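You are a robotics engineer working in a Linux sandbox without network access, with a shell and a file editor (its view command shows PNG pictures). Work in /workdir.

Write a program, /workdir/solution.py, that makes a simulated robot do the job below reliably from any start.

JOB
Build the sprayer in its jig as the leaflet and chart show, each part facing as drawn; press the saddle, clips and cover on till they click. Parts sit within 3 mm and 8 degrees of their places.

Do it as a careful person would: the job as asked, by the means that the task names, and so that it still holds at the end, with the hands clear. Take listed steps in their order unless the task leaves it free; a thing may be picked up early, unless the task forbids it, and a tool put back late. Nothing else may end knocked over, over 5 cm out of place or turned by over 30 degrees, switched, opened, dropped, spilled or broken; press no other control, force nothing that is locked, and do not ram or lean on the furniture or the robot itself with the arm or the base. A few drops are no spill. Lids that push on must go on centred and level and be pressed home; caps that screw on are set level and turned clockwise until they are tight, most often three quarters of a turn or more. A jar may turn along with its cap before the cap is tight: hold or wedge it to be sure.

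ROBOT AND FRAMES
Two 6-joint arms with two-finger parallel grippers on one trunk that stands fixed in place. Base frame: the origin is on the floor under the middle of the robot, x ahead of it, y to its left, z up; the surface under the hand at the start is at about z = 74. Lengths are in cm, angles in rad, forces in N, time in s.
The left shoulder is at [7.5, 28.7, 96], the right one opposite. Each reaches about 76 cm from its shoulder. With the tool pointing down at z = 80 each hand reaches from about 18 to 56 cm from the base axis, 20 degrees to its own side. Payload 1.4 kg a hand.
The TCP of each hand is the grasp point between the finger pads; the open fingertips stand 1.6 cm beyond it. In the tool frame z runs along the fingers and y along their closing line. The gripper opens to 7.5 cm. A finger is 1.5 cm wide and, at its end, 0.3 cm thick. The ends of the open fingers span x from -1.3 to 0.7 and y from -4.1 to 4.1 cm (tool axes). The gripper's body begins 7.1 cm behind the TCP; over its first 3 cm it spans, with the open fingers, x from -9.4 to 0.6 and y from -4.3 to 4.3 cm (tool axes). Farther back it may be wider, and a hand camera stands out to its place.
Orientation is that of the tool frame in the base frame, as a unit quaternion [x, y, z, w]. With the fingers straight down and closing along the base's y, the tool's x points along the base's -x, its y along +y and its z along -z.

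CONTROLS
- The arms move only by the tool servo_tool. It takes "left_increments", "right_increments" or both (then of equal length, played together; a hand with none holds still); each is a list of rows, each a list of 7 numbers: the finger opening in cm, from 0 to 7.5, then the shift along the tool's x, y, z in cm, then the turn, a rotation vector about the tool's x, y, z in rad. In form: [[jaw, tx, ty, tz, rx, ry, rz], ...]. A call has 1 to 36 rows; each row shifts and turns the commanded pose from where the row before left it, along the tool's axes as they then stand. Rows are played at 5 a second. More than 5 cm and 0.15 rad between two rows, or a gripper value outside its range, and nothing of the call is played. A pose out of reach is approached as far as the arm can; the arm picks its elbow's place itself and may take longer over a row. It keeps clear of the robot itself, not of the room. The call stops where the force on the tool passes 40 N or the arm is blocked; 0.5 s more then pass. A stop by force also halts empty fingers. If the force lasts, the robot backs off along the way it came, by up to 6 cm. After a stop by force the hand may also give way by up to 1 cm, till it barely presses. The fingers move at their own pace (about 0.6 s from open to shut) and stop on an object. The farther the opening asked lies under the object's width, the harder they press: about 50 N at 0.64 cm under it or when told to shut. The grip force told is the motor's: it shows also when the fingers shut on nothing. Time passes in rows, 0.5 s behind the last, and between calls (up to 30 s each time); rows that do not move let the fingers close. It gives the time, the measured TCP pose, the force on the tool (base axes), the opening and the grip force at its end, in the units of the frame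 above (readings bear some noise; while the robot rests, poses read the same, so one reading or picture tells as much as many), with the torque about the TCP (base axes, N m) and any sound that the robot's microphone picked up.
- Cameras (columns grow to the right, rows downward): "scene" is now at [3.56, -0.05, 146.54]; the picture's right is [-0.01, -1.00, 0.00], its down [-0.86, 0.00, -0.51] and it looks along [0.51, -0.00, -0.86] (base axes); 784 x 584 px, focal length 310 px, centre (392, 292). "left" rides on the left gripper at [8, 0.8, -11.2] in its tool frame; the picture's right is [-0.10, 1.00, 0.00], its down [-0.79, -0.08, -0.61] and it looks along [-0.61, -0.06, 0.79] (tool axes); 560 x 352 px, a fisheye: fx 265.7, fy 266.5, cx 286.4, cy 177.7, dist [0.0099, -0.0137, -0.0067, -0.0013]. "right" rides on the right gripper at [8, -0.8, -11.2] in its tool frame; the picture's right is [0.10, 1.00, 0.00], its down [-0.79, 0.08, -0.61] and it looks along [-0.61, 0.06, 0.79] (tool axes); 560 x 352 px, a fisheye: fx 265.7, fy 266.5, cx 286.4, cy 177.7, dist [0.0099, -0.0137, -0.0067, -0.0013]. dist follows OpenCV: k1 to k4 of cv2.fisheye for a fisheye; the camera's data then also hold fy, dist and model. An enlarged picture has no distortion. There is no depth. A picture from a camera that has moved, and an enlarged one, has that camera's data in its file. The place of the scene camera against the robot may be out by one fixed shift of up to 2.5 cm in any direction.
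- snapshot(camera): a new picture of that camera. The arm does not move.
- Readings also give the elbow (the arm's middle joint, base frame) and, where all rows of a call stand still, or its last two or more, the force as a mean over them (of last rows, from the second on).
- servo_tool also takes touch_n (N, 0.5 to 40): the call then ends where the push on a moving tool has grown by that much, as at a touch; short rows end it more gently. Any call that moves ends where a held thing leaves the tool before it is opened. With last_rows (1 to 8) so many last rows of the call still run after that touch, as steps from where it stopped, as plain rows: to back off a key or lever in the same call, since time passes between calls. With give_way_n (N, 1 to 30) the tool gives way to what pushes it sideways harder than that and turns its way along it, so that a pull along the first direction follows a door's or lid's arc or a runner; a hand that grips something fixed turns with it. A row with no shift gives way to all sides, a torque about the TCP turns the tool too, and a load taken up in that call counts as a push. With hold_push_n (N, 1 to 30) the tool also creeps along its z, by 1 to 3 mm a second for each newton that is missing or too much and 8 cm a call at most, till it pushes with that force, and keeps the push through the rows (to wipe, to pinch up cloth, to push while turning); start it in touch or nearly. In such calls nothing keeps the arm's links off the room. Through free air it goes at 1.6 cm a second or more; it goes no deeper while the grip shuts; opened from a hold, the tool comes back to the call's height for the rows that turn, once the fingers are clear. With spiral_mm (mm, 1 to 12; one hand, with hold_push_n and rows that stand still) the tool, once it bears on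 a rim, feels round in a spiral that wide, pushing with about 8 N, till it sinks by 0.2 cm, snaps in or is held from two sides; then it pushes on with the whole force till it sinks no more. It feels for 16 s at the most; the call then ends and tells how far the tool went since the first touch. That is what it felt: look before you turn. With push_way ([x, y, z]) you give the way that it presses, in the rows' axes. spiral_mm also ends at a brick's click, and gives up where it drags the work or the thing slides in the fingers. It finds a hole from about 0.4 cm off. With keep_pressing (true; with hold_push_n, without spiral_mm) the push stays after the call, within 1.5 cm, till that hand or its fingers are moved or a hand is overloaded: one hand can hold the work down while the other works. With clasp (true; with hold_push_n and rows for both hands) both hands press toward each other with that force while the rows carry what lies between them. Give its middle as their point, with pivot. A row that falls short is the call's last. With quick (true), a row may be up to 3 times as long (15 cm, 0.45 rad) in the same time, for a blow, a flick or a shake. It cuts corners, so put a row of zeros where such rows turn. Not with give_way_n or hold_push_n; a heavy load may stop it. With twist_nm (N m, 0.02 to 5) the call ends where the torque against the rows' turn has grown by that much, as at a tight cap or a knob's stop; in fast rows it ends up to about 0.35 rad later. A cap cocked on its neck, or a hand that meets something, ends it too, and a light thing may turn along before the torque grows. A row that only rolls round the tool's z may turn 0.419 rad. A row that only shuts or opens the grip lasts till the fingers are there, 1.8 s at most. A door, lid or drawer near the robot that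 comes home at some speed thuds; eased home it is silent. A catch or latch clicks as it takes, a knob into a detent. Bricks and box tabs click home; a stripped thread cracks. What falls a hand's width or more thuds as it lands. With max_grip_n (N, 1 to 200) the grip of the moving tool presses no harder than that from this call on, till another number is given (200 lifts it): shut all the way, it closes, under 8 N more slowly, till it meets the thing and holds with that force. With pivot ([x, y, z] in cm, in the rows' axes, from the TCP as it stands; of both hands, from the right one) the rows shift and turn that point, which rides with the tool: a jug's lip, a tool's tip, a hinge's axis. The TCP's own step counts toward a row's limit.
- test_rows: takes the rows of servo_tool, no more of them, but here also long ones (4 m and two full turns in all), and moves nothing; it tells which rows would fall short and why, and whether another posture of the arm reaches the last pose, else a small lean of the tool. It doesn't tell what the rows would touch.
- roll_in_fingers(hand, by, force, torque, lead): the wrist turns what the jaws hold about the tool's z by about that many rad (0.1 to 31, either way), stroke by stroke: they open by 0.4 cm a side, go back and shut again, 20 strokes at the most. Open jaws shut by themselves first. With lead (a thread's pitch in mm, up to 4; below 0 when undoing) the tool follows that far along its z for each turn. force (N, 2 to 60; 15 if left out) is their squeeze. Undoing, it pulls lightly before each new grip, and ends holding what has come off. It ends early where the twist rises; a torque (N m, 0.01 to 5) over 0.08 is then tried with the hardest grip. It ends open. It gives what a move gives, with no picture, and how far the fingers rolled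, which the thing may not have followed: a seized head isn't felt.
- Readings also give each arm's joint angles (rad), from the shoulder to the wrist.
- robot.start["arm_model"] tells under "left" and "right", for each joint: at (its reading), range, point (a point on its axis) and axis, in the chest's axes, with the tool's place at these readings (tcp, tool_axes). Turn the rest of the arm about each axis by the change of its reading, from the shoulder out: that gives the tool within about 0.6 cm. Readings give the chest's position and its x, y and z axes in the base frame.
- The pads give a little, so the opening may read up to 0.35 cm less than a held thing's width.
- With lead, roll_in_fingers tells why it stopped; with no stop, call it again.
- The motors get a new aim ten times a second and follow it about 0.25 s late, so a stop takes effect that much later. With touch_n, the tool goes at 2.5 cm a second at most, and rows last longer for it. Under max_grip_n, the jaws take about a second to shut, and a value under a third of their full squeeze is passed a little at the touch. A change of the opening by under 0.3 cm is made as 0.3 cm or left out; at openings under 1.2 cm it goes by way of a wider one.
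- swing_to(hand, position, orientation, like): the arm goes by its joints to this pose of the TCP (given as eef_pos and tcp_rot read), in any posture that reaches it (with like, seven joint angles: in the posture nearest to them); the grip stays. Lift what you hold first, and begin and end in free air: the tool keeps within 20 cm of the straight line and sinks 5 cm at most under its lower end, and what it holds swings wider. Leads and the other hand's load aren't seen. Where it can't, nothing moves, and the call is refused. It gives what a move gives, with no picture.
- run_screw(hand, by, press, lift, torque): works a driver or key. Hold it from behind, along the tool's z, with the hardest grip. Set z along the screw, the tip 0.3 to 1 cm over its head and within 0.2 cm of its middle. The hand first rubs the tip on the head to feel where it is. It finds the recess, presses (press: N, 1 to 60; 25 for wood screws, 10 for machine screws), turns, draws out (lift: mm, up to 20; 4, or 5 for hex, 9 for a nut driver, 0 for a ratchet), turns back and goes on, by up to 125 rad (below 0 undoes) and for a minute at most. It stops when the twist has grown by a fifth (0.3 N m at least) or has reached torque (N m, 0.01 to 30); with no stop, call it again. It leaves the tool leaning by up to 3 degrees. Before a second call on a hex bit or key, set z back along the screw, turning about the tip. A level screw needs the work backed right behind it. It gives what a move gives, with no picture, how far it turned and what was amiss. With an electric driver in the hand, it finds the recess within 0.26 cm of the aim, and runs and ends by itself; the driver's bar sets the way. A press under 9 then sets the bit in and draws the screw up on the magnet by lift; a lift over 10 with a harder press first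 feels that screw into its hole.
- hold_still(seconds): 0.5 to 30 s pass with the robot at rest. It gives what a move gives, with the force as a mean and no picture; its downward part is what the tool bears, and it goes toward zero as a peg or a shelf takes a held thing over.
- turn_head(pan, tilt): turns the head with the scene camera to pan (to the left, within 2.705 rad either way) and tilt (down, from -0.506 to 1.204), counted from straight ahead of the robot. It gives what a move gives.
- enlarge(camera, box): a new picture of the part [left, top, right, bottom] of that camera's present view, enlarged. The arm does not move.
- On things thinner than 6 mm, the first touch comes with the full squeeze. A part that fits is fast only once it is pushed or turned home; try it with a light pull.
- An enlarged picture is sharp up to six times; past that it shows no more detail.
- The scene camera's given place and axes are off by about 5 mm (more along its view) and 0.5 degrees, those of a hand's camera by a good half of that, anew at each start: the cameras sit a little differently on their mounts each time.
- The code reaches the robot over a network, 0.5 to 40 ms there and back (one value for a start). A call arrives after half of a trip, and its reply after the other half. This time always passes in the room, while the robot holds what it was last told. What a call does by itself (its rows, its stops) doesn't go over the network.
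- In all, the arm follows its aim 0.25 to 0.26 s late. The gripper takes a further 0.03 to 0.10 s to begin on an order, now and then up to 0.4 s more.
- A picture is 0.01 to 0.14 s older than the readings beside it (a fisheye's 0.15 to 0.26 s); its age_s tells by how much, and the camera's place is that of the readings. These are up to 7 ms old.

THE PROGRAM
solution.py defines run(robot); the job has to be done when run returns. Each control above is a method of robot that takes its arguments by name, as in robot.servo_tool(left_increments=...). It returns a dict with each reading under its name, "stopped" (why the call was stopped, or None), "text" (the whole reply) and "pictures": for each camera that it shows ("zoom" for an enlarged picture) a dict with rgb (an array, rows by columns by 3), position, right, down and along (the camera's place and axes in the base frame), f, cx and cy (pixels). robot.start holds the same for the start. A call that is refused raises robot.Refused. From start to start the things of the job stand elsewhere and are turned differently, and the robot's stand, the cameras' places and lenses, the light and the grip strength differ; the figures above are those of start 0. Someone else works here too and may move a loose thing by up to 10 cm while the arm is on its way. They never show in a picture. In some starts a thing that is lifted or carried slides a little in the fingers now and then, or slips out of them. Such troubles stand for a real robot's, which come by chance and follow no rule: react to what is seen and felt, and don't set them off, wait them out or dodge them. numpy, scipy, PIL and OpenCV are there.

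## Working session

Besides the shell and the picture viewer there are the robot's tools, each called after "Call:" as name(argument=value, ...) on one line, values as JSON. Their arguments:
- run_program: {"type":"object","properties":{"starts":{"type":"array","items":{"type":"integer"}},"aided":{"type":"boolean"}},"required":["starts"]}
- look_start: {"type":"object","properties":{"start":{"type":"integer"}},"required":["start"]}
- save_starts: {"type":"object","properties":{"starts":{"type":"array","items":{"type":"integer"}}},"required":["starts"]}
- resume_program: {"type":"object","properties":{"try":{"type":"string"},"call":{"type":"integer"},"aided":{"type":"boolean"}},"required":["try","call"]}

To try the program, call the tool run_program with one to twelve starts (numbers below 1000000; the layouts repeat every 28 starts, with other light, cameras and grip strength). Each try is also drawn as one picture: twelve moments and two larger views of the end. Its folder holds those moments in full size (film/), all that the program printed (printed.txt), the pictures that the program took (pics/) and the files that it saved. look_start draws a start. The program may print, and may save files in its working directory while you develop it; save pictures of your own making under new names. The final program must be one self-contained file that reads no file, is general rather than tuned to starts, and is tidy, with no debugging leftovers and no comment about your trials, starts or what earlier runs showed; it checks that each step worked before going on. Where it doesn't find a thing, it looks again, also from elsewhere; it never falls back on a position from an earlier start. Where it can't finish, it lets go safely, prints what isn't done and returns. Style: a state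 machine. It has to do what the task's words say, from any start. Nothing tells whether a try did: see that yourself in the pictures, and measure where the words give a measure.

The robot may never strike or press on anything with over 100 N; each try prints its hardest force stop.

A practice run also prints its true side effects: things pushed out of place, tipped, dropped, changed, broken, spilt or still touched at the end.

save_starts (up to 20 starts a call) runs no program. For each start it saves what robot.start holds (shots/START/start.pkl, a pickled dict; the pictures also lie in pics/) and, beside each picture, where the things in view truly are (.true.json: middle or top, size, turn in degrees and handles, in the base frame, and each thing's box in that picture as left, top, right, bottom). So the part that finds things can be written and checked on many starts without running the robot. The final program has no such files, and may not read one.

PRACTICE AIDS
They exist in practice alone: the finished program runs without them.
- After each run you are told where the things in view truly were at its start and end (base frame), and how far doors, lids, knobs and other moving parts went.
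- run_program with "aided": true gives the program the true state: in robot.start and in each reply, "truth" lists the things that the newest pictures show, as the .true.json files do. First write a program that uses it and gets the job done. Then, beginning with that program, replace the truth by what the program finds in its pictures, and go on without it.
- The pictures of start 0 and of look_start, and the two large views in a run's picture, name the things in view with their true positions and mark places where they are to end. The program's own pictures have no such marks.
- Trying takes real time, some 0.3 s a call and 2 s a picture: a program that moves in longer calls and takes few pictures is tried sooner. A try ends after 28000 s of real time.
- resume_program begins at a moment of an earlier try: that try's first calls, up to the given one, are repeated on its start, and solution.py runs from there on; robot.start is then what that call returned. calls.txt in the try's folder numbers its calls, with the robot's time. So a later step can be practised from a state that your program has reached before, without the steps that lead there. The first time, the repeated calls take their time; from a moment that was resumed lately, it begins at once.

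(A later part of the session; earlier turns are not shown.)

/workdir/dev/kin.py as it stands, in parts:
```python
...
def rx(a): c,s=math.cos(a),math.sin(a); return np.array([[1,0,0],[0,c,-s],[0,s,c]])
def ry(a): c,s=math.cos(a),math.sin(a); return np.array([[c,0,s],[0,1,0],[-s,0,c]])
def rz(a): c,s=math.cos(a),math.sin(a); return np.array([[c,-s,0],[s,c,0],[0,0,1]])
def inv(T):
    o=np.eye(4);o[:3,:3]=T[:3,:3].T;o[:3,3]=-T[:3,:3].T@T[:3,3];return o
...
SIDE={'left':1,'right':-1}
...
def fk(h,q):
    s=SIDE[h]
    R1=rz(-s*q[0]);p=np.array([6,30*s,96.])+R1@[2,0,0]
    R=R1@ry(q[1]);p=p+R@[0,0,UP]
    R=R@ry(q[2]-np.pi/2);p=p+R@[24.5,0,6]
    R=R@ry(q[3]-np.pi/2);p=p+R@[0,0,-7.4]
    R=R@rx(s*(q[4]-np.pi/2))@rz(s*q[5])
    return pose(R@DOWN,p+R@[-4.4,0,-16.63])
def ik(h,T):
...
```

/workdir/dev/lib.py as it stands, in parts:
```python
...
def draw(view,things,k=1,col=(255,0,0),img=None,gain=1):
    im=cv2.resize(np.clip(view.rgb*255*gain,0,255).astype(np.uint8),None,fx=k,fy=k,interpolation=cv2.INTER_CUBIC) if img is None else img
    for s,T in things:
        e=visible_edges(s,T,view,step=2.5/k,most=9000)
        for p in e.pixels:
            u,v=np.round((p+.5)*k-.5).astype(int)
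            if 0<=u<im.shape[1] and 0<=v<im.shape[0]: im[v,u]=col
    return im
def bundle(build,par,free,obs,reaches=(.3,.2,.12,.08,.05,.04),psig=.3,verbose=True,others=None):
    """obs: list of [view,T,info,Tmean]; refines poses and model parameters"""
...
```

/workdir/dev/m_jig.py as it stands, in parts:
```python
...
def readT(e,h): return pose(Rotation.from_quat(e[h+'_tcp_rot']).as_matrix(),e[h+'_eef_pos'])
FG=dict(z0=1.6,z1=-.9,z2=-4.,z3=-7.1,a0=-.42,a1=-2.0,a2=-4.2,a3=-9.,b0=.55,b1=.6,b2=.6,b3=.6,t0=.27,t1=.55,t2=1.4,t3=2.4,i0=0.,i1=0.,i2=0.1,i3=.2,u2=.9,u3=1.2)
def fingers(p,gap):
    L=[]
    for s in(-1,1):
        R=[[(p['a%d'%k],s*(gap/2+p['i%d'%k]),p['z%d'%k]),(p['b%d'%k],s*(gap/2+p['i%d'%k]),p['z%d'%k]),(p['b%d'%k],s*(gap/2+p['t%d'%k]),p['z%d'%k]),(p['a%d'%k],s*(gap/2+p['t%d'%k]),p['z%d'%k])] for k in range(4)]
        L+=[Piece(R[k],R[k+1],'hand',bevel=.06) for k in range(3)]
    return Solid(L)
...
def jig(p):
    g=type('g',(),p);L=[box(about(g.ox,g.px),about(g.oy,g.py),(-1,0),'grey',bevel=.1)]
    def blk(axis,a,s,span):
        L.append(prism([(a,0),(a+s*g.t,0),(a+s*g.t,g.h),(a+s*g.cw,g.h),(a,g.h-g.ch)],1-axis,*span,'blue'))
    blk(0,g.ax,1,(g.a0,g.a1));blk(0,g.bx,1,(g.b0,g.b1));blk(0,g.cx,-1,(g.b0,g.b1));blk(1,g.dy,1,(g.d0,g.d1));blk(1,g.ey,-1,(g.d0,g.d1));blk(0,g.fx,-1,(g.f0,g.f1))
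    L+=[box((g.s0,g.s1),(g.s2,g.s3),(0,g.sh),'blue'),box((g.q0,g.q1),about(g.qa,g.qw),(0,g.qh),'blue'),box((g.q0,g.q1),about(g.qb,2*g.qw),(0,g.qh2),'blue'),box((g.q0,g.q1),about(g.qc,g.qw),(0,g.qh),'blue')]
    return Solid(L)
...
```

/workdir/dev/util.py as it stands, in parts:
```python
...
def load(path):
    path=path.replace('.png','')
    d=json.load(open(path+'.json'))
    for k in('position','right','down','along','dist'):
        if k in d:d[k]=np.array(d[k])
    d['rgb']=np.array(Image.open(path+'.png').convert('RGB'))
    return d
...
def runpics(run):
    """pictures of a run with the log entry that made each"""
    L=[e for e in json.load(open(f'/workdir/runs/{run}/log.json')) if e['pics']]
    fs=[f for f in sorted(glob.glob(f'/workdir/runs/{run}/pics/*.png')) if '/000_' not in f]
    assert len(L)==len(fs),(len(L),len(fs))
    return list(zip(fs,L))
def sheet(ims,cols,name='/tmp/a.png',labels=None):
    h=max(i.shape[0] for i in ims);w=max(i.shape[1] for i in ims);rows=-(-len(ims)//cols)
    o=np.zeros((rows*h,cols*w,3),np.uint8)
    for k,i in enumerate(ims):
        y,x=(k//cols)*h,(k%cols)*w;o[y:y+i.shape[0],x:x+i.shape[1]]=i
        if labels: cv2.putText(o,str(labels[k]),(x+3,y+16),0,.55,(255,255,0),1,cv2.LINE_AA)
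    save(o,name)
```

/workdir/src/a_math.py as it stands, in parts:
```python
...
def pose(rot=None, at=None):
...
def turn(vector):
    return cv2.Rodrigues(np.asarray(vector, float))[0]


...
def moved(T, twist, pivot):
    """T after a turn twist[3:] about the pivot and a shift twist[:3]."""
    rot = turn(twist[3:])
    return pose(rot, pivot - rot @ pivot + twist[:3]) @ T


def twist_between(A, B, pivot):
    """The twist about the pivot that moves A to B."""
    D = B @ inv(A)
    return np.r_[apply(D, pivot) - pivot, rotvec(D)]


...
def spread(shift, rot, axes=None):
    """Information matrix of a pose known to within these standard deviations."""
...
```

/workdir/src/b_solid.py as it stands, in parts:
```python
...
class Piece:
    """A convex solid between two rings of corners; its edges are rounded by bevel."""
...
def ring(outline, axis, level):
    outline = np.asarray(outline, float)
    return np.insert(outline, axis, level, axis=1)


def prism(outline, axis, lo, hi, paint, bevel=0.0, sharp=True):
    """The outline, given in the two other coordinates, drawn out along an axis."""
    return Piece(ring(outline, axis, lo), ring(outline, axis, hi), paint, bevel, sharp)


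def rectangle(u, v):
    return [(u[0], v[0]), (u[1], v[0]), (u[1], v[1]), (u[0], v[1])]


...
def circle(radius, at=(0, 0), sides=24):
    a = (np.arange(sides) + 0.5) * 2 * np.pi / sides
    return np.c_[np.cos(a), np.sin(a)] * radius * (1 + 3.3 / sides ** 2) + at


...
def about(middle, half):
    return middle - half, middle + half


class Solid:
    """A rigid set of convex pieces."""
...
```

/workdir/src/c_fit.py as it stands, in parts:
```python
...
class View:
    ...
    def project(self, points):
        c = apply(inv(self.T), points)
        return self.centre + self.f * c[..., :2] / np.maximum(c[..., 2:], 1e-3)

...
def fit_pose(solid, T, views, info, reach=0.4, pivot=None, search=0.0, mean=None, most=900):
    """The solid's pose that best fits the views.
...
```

```bash
cd /workdir/dev; cat > t.py <<'EOF'
from m_jig import *
par,obs,meta=pickle.load(open('/tmp/jig.pkl','rb'))
k=.968
for a in par: par[a]*=k
dx,dy=par['ox'],par['oy']
for a in 'ax bx cx fx d0 d1 s0 s1 q0 q1 ox'.split(): par[a]-=dx
for a in 'a0 a1 b0 b1 dy ey f0 f1 s2 s3 qa qb qc oy'.split(): par[a]-=dy
par.update(px=11.25,py=13.1)
S=jig(par);Tj=pose(None,[51,-3.2,75]);good=[]
for i,(o,m) in enumerate(zip(obs,meta)):
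    v=o[0];piv=readT(m[1],m[0])[:3,3] if m else None
    T0=Tj if m else o[1]
    if m and m[0]=='right': T0=moved(Tj,np.r_[0,0,0,1.4*DEG,-2.4*DEG,1.3*DEG],piv)
    f=fit_pose(S,T0,[v],spread(1,.07),reach=.6,pivot=piv,search=2)
    f=fit_pose(S,f.T,[v],spread(1,.07),reach=.3,pivot=piv)
    o[1]=o[3]=f.T
bundle(jig,par,[k for k in par if k not in('px','py','ox','oy')],obs,reaches=(.2,.1,.07),psig=.3)
pickle.dump((par,obs,meta),open('/tmp/jig2.pkl','wb'))
EOF
python3 t.py
cat > t2.py <<'EOF'
from m_jig import *
from scipy.optimize import least_squares
par,obs,meta=pickle.load(open('/tmp/jig2.pkl','rb'))
for h in('left','right'):
    D=[(readT(m[1],h),o[0].T,inv(o[1])@o[0].T,np.array(m[1]['cmd'][h])) for o,m in zip(obs[1:],meta[1:]) if m[0]==h]
    def res(x,mode):
        J=pose(rz(x[2]),[51+x[0],-3.2+x[1],75]);M=pose(turn(x[6:9]),x[3:6]);r=[]
        for H,C,Cj,cmd in D:
            X=inv(H)@C;q=kin.ik(h,H)[0]
            if mode==0: Ht=moved(H,x[9:15],H[:3,3])
            if mode==1: Ht=kin.fk(h,q+x[9:15])
            if mode==2:
                a=rz(-kin.SIDE[h]*q[0]);Ht=moved(H,np.r_[a@x[9:12],a@x[12:15]],H[:3,3])
            if mode==3:
                Ht=kin.fk(h,q+x[9:15]);Ht=moved(Ht,np.r_[x[15:18],0,0,0],H[:3,3])
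            tw=twist_between(J@Cj@inv(X@M),Ht,H[:3,3]);r.append(np.r_[tw[:3],tw[3:]*20])
        return np.r_[np.ravel(r),x[3:6]*.2,x[6:9]*10,x[9:]*.01]
    for mode in range(4):
        s=least_squares(res,np.zeros(18),args=(mode,),loss='soft_l1',f_scale=.1);r=s.fun[:6*len(D)].reshape(-1,6)
        print(h,mode,'rms',r.std(0),'jig',s.x[:3],'mount',s.x[3:6],s.x[6:9]/DEG,'\n    ',s.x[9:15]/(DEG if mode in(1,3) else np.r_[1,1,1,DEG,DEG,DEG]),s.x[15:])
EOF
python3 t2.py
```

```text
scores [0.89 0.85 0.83 0.87 0.82 0.82 0.75 0.88 0.79 0.81 0.75 0.87 0.82 0.77 0.74 0.81 0.79 0.81 0.68 0.79 0.78 0.68 0.83 0.82 0.78 0.81 0.8  0.77 0.78 0.88 0.89 0.76 0.78]
t=1.254, h=2.823, cw=0.395, ch=0.406, ax=9.348, a0=5.038, a1=8.046, bx=9.237, b0=-10.278, b1=-8.045, cx=2.823, dy=9.426, ey=0.156, d0=-5.013, d1=-1.503, fx=-9.293, f0=3.033, f1=6.554, s0=-8.837, s1=-7.626, s2=1.020, s3=8.565, sh=1.000, q0=4.833, q1=7.245, qa=8.555, qb=1.516, qc=-9.065, qh=0.379, qh2=0.280, qw=0.505
left 0 rms [0.059 0.059 0.075 0.081 0.036 0.051] jig [ 6.431 -7.637 -0.001] mount [-0.286  0.084 -0.026] [-0.135  0.379 -0.869] 
     [ 6.465 -7.811  0.04  -0.131 -0.656  0.135] [0. 0. 0.]
left 1 rms [0.064 0.078 0.037 0.045 0.032 0.054] jig [0.776 0.918 0.019] mount [-0.068  0.04  -0.023] [-0.085 -0.215 -0.125] 
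     [-0.979 -0.126  0.268 -0.843  0.332  1.157] [0. 0. 0.]
left 2 rms [0.073 0.07  0.072 0.047 0.034 0.048] jig [-0.085  0.217 -0.001] mount [-0.293  0.118 -0.059] [-0.087  0.441 -0.987] 
     [-0.046  0.007 -0.     0.285 -0.687  0.024] [0. 0. 0.]
left 3 rms [0.043 0.062 0.038 0.044 0.033 0.055] jig [11.987 -7.312  0.039] mount [-0.065 -0.015  0.044] [-0.106 -0.213 -0.128] 
     [-2.086  0.063  0.317 -1.071  0.359  1.174] [10.535 -9.086  0.243]
right 0 rms [0.099 0.085 0.164 0.085 0.106 0.054] jig [ 2.527 -4.76  -0.003] mount [ 0.151 -0.235  0.033] [ 0.286 -0.758  0.291] 
     [ 2.745 -5.603 -0.191 -1.514  2.48  -0.663] [0. 0. 0.]
right 1 rms [0.069 0.072 0.034 0.067 0.052 0.056] jig [ 1.539 -4.955 -0.115] mount [-0.07   0.087 -0.231] [ 0.07  -0.341 -0.226] 
     [-6.458  0.323  0.122  2.512  0.352  1.294] [0. 0. 0.]
right 2 rms [0.078 0.061 0.152 0.072 0.055 0.063] jig [-0.977  0.354 -0.001] mount [ 0.183 -0.034 -0.147] [ 0.035 -0.943  0.556] 
     [-0.834 -0.045 -0.487 -0.22   2.997 -0.284] [0. 0. 0.]
right 3 rms [0.063 0.059 0.045 0.067 0.052 0.056] jig [ 9.402 -4.414 -0.162] mount [-0.064  0.036 -0.16 ] [ 0.078 -0.344 -0.224] 
     [-9.138  0.341  0.223  2.394  0.356  1.302] [6.873 2.73  0.142]
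```

```bash
cd /workdir/dev; cat > m_parts.py <<'EOF'
from m_jig import *
def G(p): return type('g',(),p)
def motor(p):
    g=G(p);return Solid([rod(g.r,1,-g.l,g.b,'silver',bevel=.06),rod(g.r,1,g.b,g.l,'red',bevel=.06),rod(g.sr,1,-g.sl,-g.l,'brass',bevel=.04,sides=16)])
def pump(p):
    g=G(p);z=g.h+.005
    return Solid([box(about(0,g.w),(g.b,g.l),about(0,g.h),'black',bevel=.15),box(about(0,g.w),(-g.l,g.b),about(0,g.h),'cream',bevel=.15),rod(g.sr,1,-g.sl,-g.l,'cream',(0,g.sz),bevel=.04,sides=16),
      box(about(0,g.aw),(g.a1,g.a0),(g.h,z),'white'),prism([(-g.ah,g.a1),(g.ah,g.a1),(0,g.a2)],2,g.h,z,'white')])
def filt(p):
    g=G(p);y=[-g.l,-g.a,-g.b,g.b,g.a,g.l]
    return Solid([rod(g.r,1,y[i],y[i+1],'white' if i%2 else 'orange',bevel=.08 if i in(0,4) else 0) for i in range(5)])
def valve(p):
    g=G(p);return Solid([box(about(0,g.w),about(0,g.l),about(0,g.h),'green',bevel=.13),rod(g.sr,0,-g.sl,-g.w,'green',(0,g.sz),bevel=.05,sides=16)])
def jet(p):
    g=G(p);return Solid([rod(g.r,1,-g.l,g.l,'brass',bevel=.08),Piece(ring(circle(g.a,sides=16),1,-g.l),ring(circle(g.b,sides=16),1,-g.n),'black')])
def lamp(p):
    g=G(p);return Solid([box(about(0,g.w),about(0,g.t),about(0,g.h),'navy')]+[box(about(g.r*math.cos(k*np.pi/3),g.a),(-g.d,-g.t),about(g.z+g.r*math.sin(k*np.pi/3),g.b),'cream',bevel=.03) for k in range(6)])
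def cell(p):
    g=G(p);return Solid([rod(g.r,0,-g.l,g.b,'purple',bevel=.06),rod(g.r,0,g.b,g.c,'red'),rod(g.r,0,g.c,g.l,'purple',bevel=.06)])
def switch(p):
    g=G(p);return Solid([box(about(0,g.t),about(0,g.l),about(0,g.h),'black',bevel=.06),box(about(0,g.a),about(0,g.b),(g.h,g.z),'red',bevel=.05)])
def control(p):
    g=G(p);return Solid([box(about(0,g.l),about(0,g.t),about(0,g.h),'green'),box((g.a0,g.a1),(g.t,g.ad),(g.az0,g.az1),'black',bevel=.02),box((g.b0,g.b1),(g.t,g.bd),(g.bz0,g.bz1),'silver',bevel=.03),box((g.c0,g.c1),(g.t,g.cd),(g.cz0,g.cz1),'cream',bevel=.02)])
def charge(p):
    g=G(p);return Solid([box(about(0,g.t),about(0,g.l),about(0,g.h),'red'),box((-g.ad,-g.t),about(0,g.a),(g.az0,g.az1),'silver',bevel=.03),box((-g.bd,-g.t),(g.b0,g.b1),(g.bz0,g.bz1),'black')])
def arch(axis,paint):
    def f(p):
        g=G(p);L=[prism(rectangle(about(0,g.o),(g.h-g.t,g.h)),1-axis,-g.w,g.w,paint,bevel=.02)]
        for s in(-1,1):L.append(prism([(s*g.o,g.h-g.t),(s*g.o,-g.h),(s*(g.i+g.cw),-g.h),(s*g.i,g.ch-g.h),(s*g.i,g.h-g.t)],1-axis,-g.w,g.w,paint))
        return Solid(L)
    return f
PM={'pump motor':(motor,dict(r=1.33,l=2.1,b=1.4,sr=.35,sl=2.72),'l'),
'water pump':(pump,dict(w=1.3,h=1.3,l=1.75,b=-.75,sr=.3,sl=2.25,sz=0.,aw=.2,a0=1.4,a1=.4,ah=.55,a2=-.45),'l'),
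'inline filter':(filt,dict(r=.9,l=1.6,a=1.35,b=1.05),'l'),
'inlet valve':(valve,dict(w=.9,l=1.1,h=1.05,sr=.35,sl=2.4,sz=.4),'l'),
'brass jet':(jet,dict(r=.8,l=.8,a=.5,b=.25,n=1.1),'l'),
'lamp board':(lamp,dict(w=1.7,t=.08,h=1.6,r=.75,a=.2,b=.15,d=.28,z=0.),'w'),
'battery cell':(cell,dict(r=.9,l=3.25,b=2.0,c=3.15),'l'),
'trigger switch':(switch,dict(t=.32,l=1.4,h=1.0,a=.2,b=.3,z=1.25),'l'),
'control board':(control,dict(l=3.5,t=.08,h=1.3,a0=.6,a1=1.8,ad=.3,az0=-.3,az1=.5,b0=-1.35,b1=-.65,bd=.38,bz0=-.2,bz1=.4,c0=-2.35,c1=-1.85,cd=.38,cz0=-.4,cz1=.4),'l'),
'charging board':(charge,dict(t=.08,l=2.,h=1.3,ad=.4,a=.45,az0=-.2,az1=.4,bd=.2,b0=.85,b1=1.25,bz0=.1,bz1=.5),'l'),
'motor saddle':(arch(0,'yellow'),dict(o=1.8,h=1.,t=.25,w=.6,i=1.42,cw=.15,ch=.25),'o'),
'cell clip':(arch(1,'teal'),dict(o=1.35,h=.85,t=.25,w=.6,i=.96,cw=.15,ch=.25),'o')}
if __name__=='__main__':
    P=runpics('007_start17');tr={}
    for t in P[0][1]['truth']: tr.setdefault(t['name'],t)
    F=fingers(FG,7.5);out={};ims=[]
    for n,(b,par,fix) in PM.items():
        S=b(par);t=tr[n];R0=rz((t['yaw']+90)*DEG);Rs=[R0]
        if n=='motor saddle':Rs=[R0@rx(np.pi/2),R0@rx(-np.pi/2)]
        if n=='cell clip':Rs=[R0@ry(np.pi/2),R0@ry(-np.pi/2)]
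        obs=[]
        for fn,e in P:
            if e['tag']!=n:continue
            h='left' if t['centre'][1]>0 else 'right';v=V(fn);H=readT(e,h);v.others=[(F,H)];best=None
            for R in Rs:
                T0=pose(R,t['centre']-R@S.middle)
                f=fit_pose(S,T0,[v],spread(.6,.06),reach=.35,search=2)
                if best is None or f.score>best.score:best=f
            obs.append([v,best.T,spread(2,.1),best.T])
        print(n);par=dict(par)
        bundle(b,par,[k for k in par if k!=fix],obs,reaches=(.25,.15,.1,.05,.05),psig=.15)
        out[n]=(par,obs)
        for o in obs[1:3]:
            c=o[0].project(o[1][:3,3]).astype(int).clip(190,370);im=draw(o[0],[(b(par),o[1])]);ims.append(cv2.resize(im[c[1]-190:c[1]+190,c[0]-190:c[0]+190],(280,280),interpolation=cv2.INTER_AREA))
    pickle.dump(out,open('/tmp/parts.pkl','wb'));sheet(ims,6)
EOF
python3 m_parts.py
```

```text
pump motor
scores [0.78 0.8  0.72 0.9 ]
r=1.366, b=1.462, sr=0.350, sl=2.767
water pump
scores [0.76 0.8  0.83]
w=1.280, h=1.282, b=-0.783, sr=0.300, sl=2.288, sz=-0.112, aw=0.191, a0=1.465, a1=0.465, ah=0.638, a2=-0.398
inline filter
scores [0.89 0.74 0.78 0.79]
r=0.911, a=1.409, b=1.109
inlet valve
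scores [0.73 0.71 0.87 0.74]
w=0.894, h=1.030, sr=0.350, sl=2.417, sz=-0.055
brass jet
scores [0.63 0.44 0.6 ]
r=0.732, a=0.690, b=0.148(0.06), n=1.111(0.02)
lamp board
scores [0.91 0.82 0.65 0.55]
t=0.084, h=1.280, r=0.829, a=0.199, b=0.174, d=0.262, z=-0.064
battery cell
scores [0.88 0.7  0.72 0.77]
r=0.911, b=2.003, c=3.134
trigger switch
scores [0.7  0.67 0.78 0.81]
t=0.312, h=1.021, a=0.209, b=0.301, z=1.281
control board
scores [0.93 0.78 0.59 0.64]
t=0.079, h=1.265(0.03), a0=0.614, a1=1.808, ad=0.300, az0=-0.162, az1=0.859(0.03), b0=-1.360, b1=-0.673, bd=0.343, bz0=-0.125(0.02), bz1=0.523(0.02), c0=-2.378, c1=-1.876, cd=0.355, cz0=-0.147(0.02), cz1=0.491(0.03)
charging board
scores [0.65 0.72 0.68 0.82]
t=0.077, h=1.301(0.03), ad=0.390, a=0.446, az0=0.021, az1=0.766(0.03), bd=0.221, b0=0.813, b1=1.201, bz0=0.275(0.02), bz1=0.742(0.03)
motor saddle
scores [0.71 0.63 0.59]
h=1.046, t=0.246, w=0.603, i=1.449, cw=0.136, ch=0.230
cell clip
scores [0.67 0.68 0.69 0.67]
h=0.848, t=0.249, w=0.583, i=0.951, cw=0.128, ch=0.204
```

View /tmp/a.png

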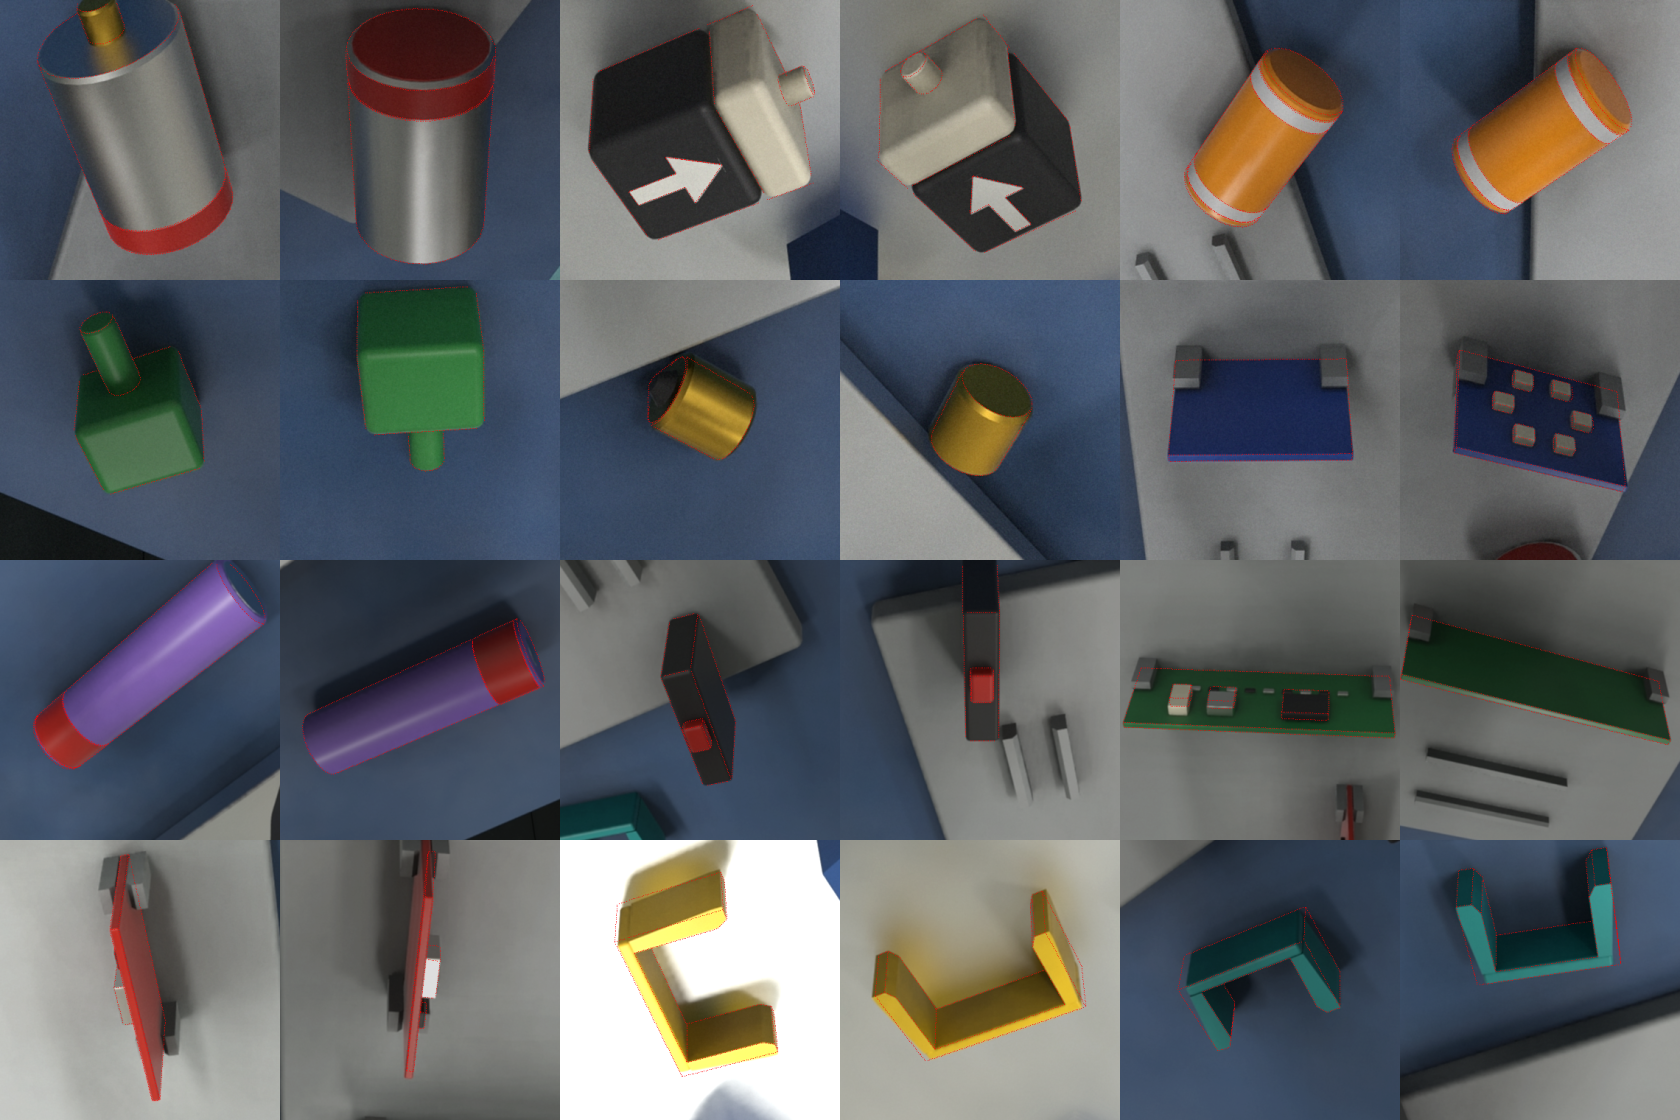

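```bash
cd /workdir; ls; ls src dev runs; wc -l src/* dev/*.py; cat src/a_math.py
```

```text
dev
pics
runs
shots
solution.py
src
start0
dev:
e1.py
e2.py
e3.py
kin.py
kin0.py
lib.py
m_jig.py
m_parts.py
m_shell.py
mk.sh
t.py
t2.py
util.py
xlib.py

runs:
002_start1
003_start0
004_start0
005_start0
005_start1
005_start11
005_start15
006_start17
007_start17
008_start0

src:
a_math.py
b_solid.py
c_fit.py
  111 src/a_math.py
  123 src/b_solid.py
  245 src/c_fit.py
   23 dev/e1.py
   31 dev/e2.py
   25 dev/e3.py
   43 dev/kin.py
   20 dev/kin0.py
   54 dev/lib.py
   37 dev/m_jig.py
   66 dev/m_parts.py
   71 dev/m_shell.py
   18 dev/t.py
   20 dev/t2.py
   35 dev/util.py
   63 dev/xlib.py
  985 total
"""Builds the mist sprayer in its jig with two arms.

The parts, the jig and the grippers are described by small solid models. Every pose is
measured by fitting these models to the edges in the cameras' pictures. A state machine
takes the leaflet's steps in order: find, plan, pick, (turn over), seat, press, check.
Lengths are in cm, angles in rad, forces in N.
"""
import itertools
import math
from collections import namedtuple

import cv2
import numpy as np
from scipy.spatial.transform import Rotation

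# ---------------------------------------------------------------- rigid motions

EX, EY, EZ = np.eye(3)
DEG = math.pi / 180


def pose(rot=None, at=None):
    T = np.eye(4)
    if rot is not None:
        T[:3, :3] = rot
    if at is not None:
        T[:3, 3] = at
    return T


def inv(T):
    return pose(T[:3, :3].T, -T[:3, :3].T @ T[:3, 3])


def apply(T, points):
    return np.asarray(points) @ T[:3, :3].T + T[:3, 3]


def shifted(T, by):
    return pose(T[:3, :3], T[:3, 3] + by)


def norm(v):
    return float(np.linalg.norm(v))


def unit(v):
    v = np.asarray(v, float)
    return v / (np.linalg.norm(v, axis=-1, keepdims=True) + 1e-12)


def rx(a):
    c, s = math.cos(a), math.sin(a)
    return np.array([[1, 0, 0], [0, c, -s], [0, s, c]])


def ry(a):
    c, s = math.cos(a), math.sin(a)
    return np.array([[c, 0, s], [0, 1, 0], [-s, 0, c]])


def rz(a):
    c, s = math.cos(a), math.sin(a)
    return np.array([[c, -s, 0], [s, c, 0], [0, 0, 1]])


def turn(vector):
    return cv2.Rodrigues(np.asarray(vector, float))[0]


def rotvec(rot):
    return Rotation.from_matrix(rot[:3, :3]).as_rotvec()


def angle_between(a, b):
    return math.acos(max(-1.0, min(1.0, float(unit(a) @ unit(b)))))


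def aligning(a, b):
    """The smallest rotation that takes direction a to direction b."""
    axis = np.cross(a, b)
    if norm(axis) < 1e-9:
        axis = np.cross(a, EX if abs(unit(a)[0]) < 0.9 else EY)
    return turn(unit(axis) * angle_between(a, b))


def moved(T, twist, pivot):
    """T after a turn twist[3:] about the pivot and a shift twist[:3]."""
    rot = turn(twist[3:])
    return pose(rot, pivot - rot @ pivot + twist[:3]) @ T


def twist_between(A, B, pivot):
    """The twist about the pivot that moves A to B."""
    D = B @ inv(A)
    return np.r_[apply(D, pivot) - pivot, rotvec(D)]


def blend(A, B, f):
    return moved(A, f * twist_between(A, B, A[:3, 3]), A[:3, 3])


def spread(shift, rot, axes=None):
    """Information matrix of a pose known to within these standard deviations."""
    info = np.diag(1 / np.r_[np.ones(3) * shift, np.ones(3) * rot] ** 2)
    if axes is None:
        return info
    B = np.kron(np.eye(2), axes[:3, :3])
    return B @ info @ B.T
```

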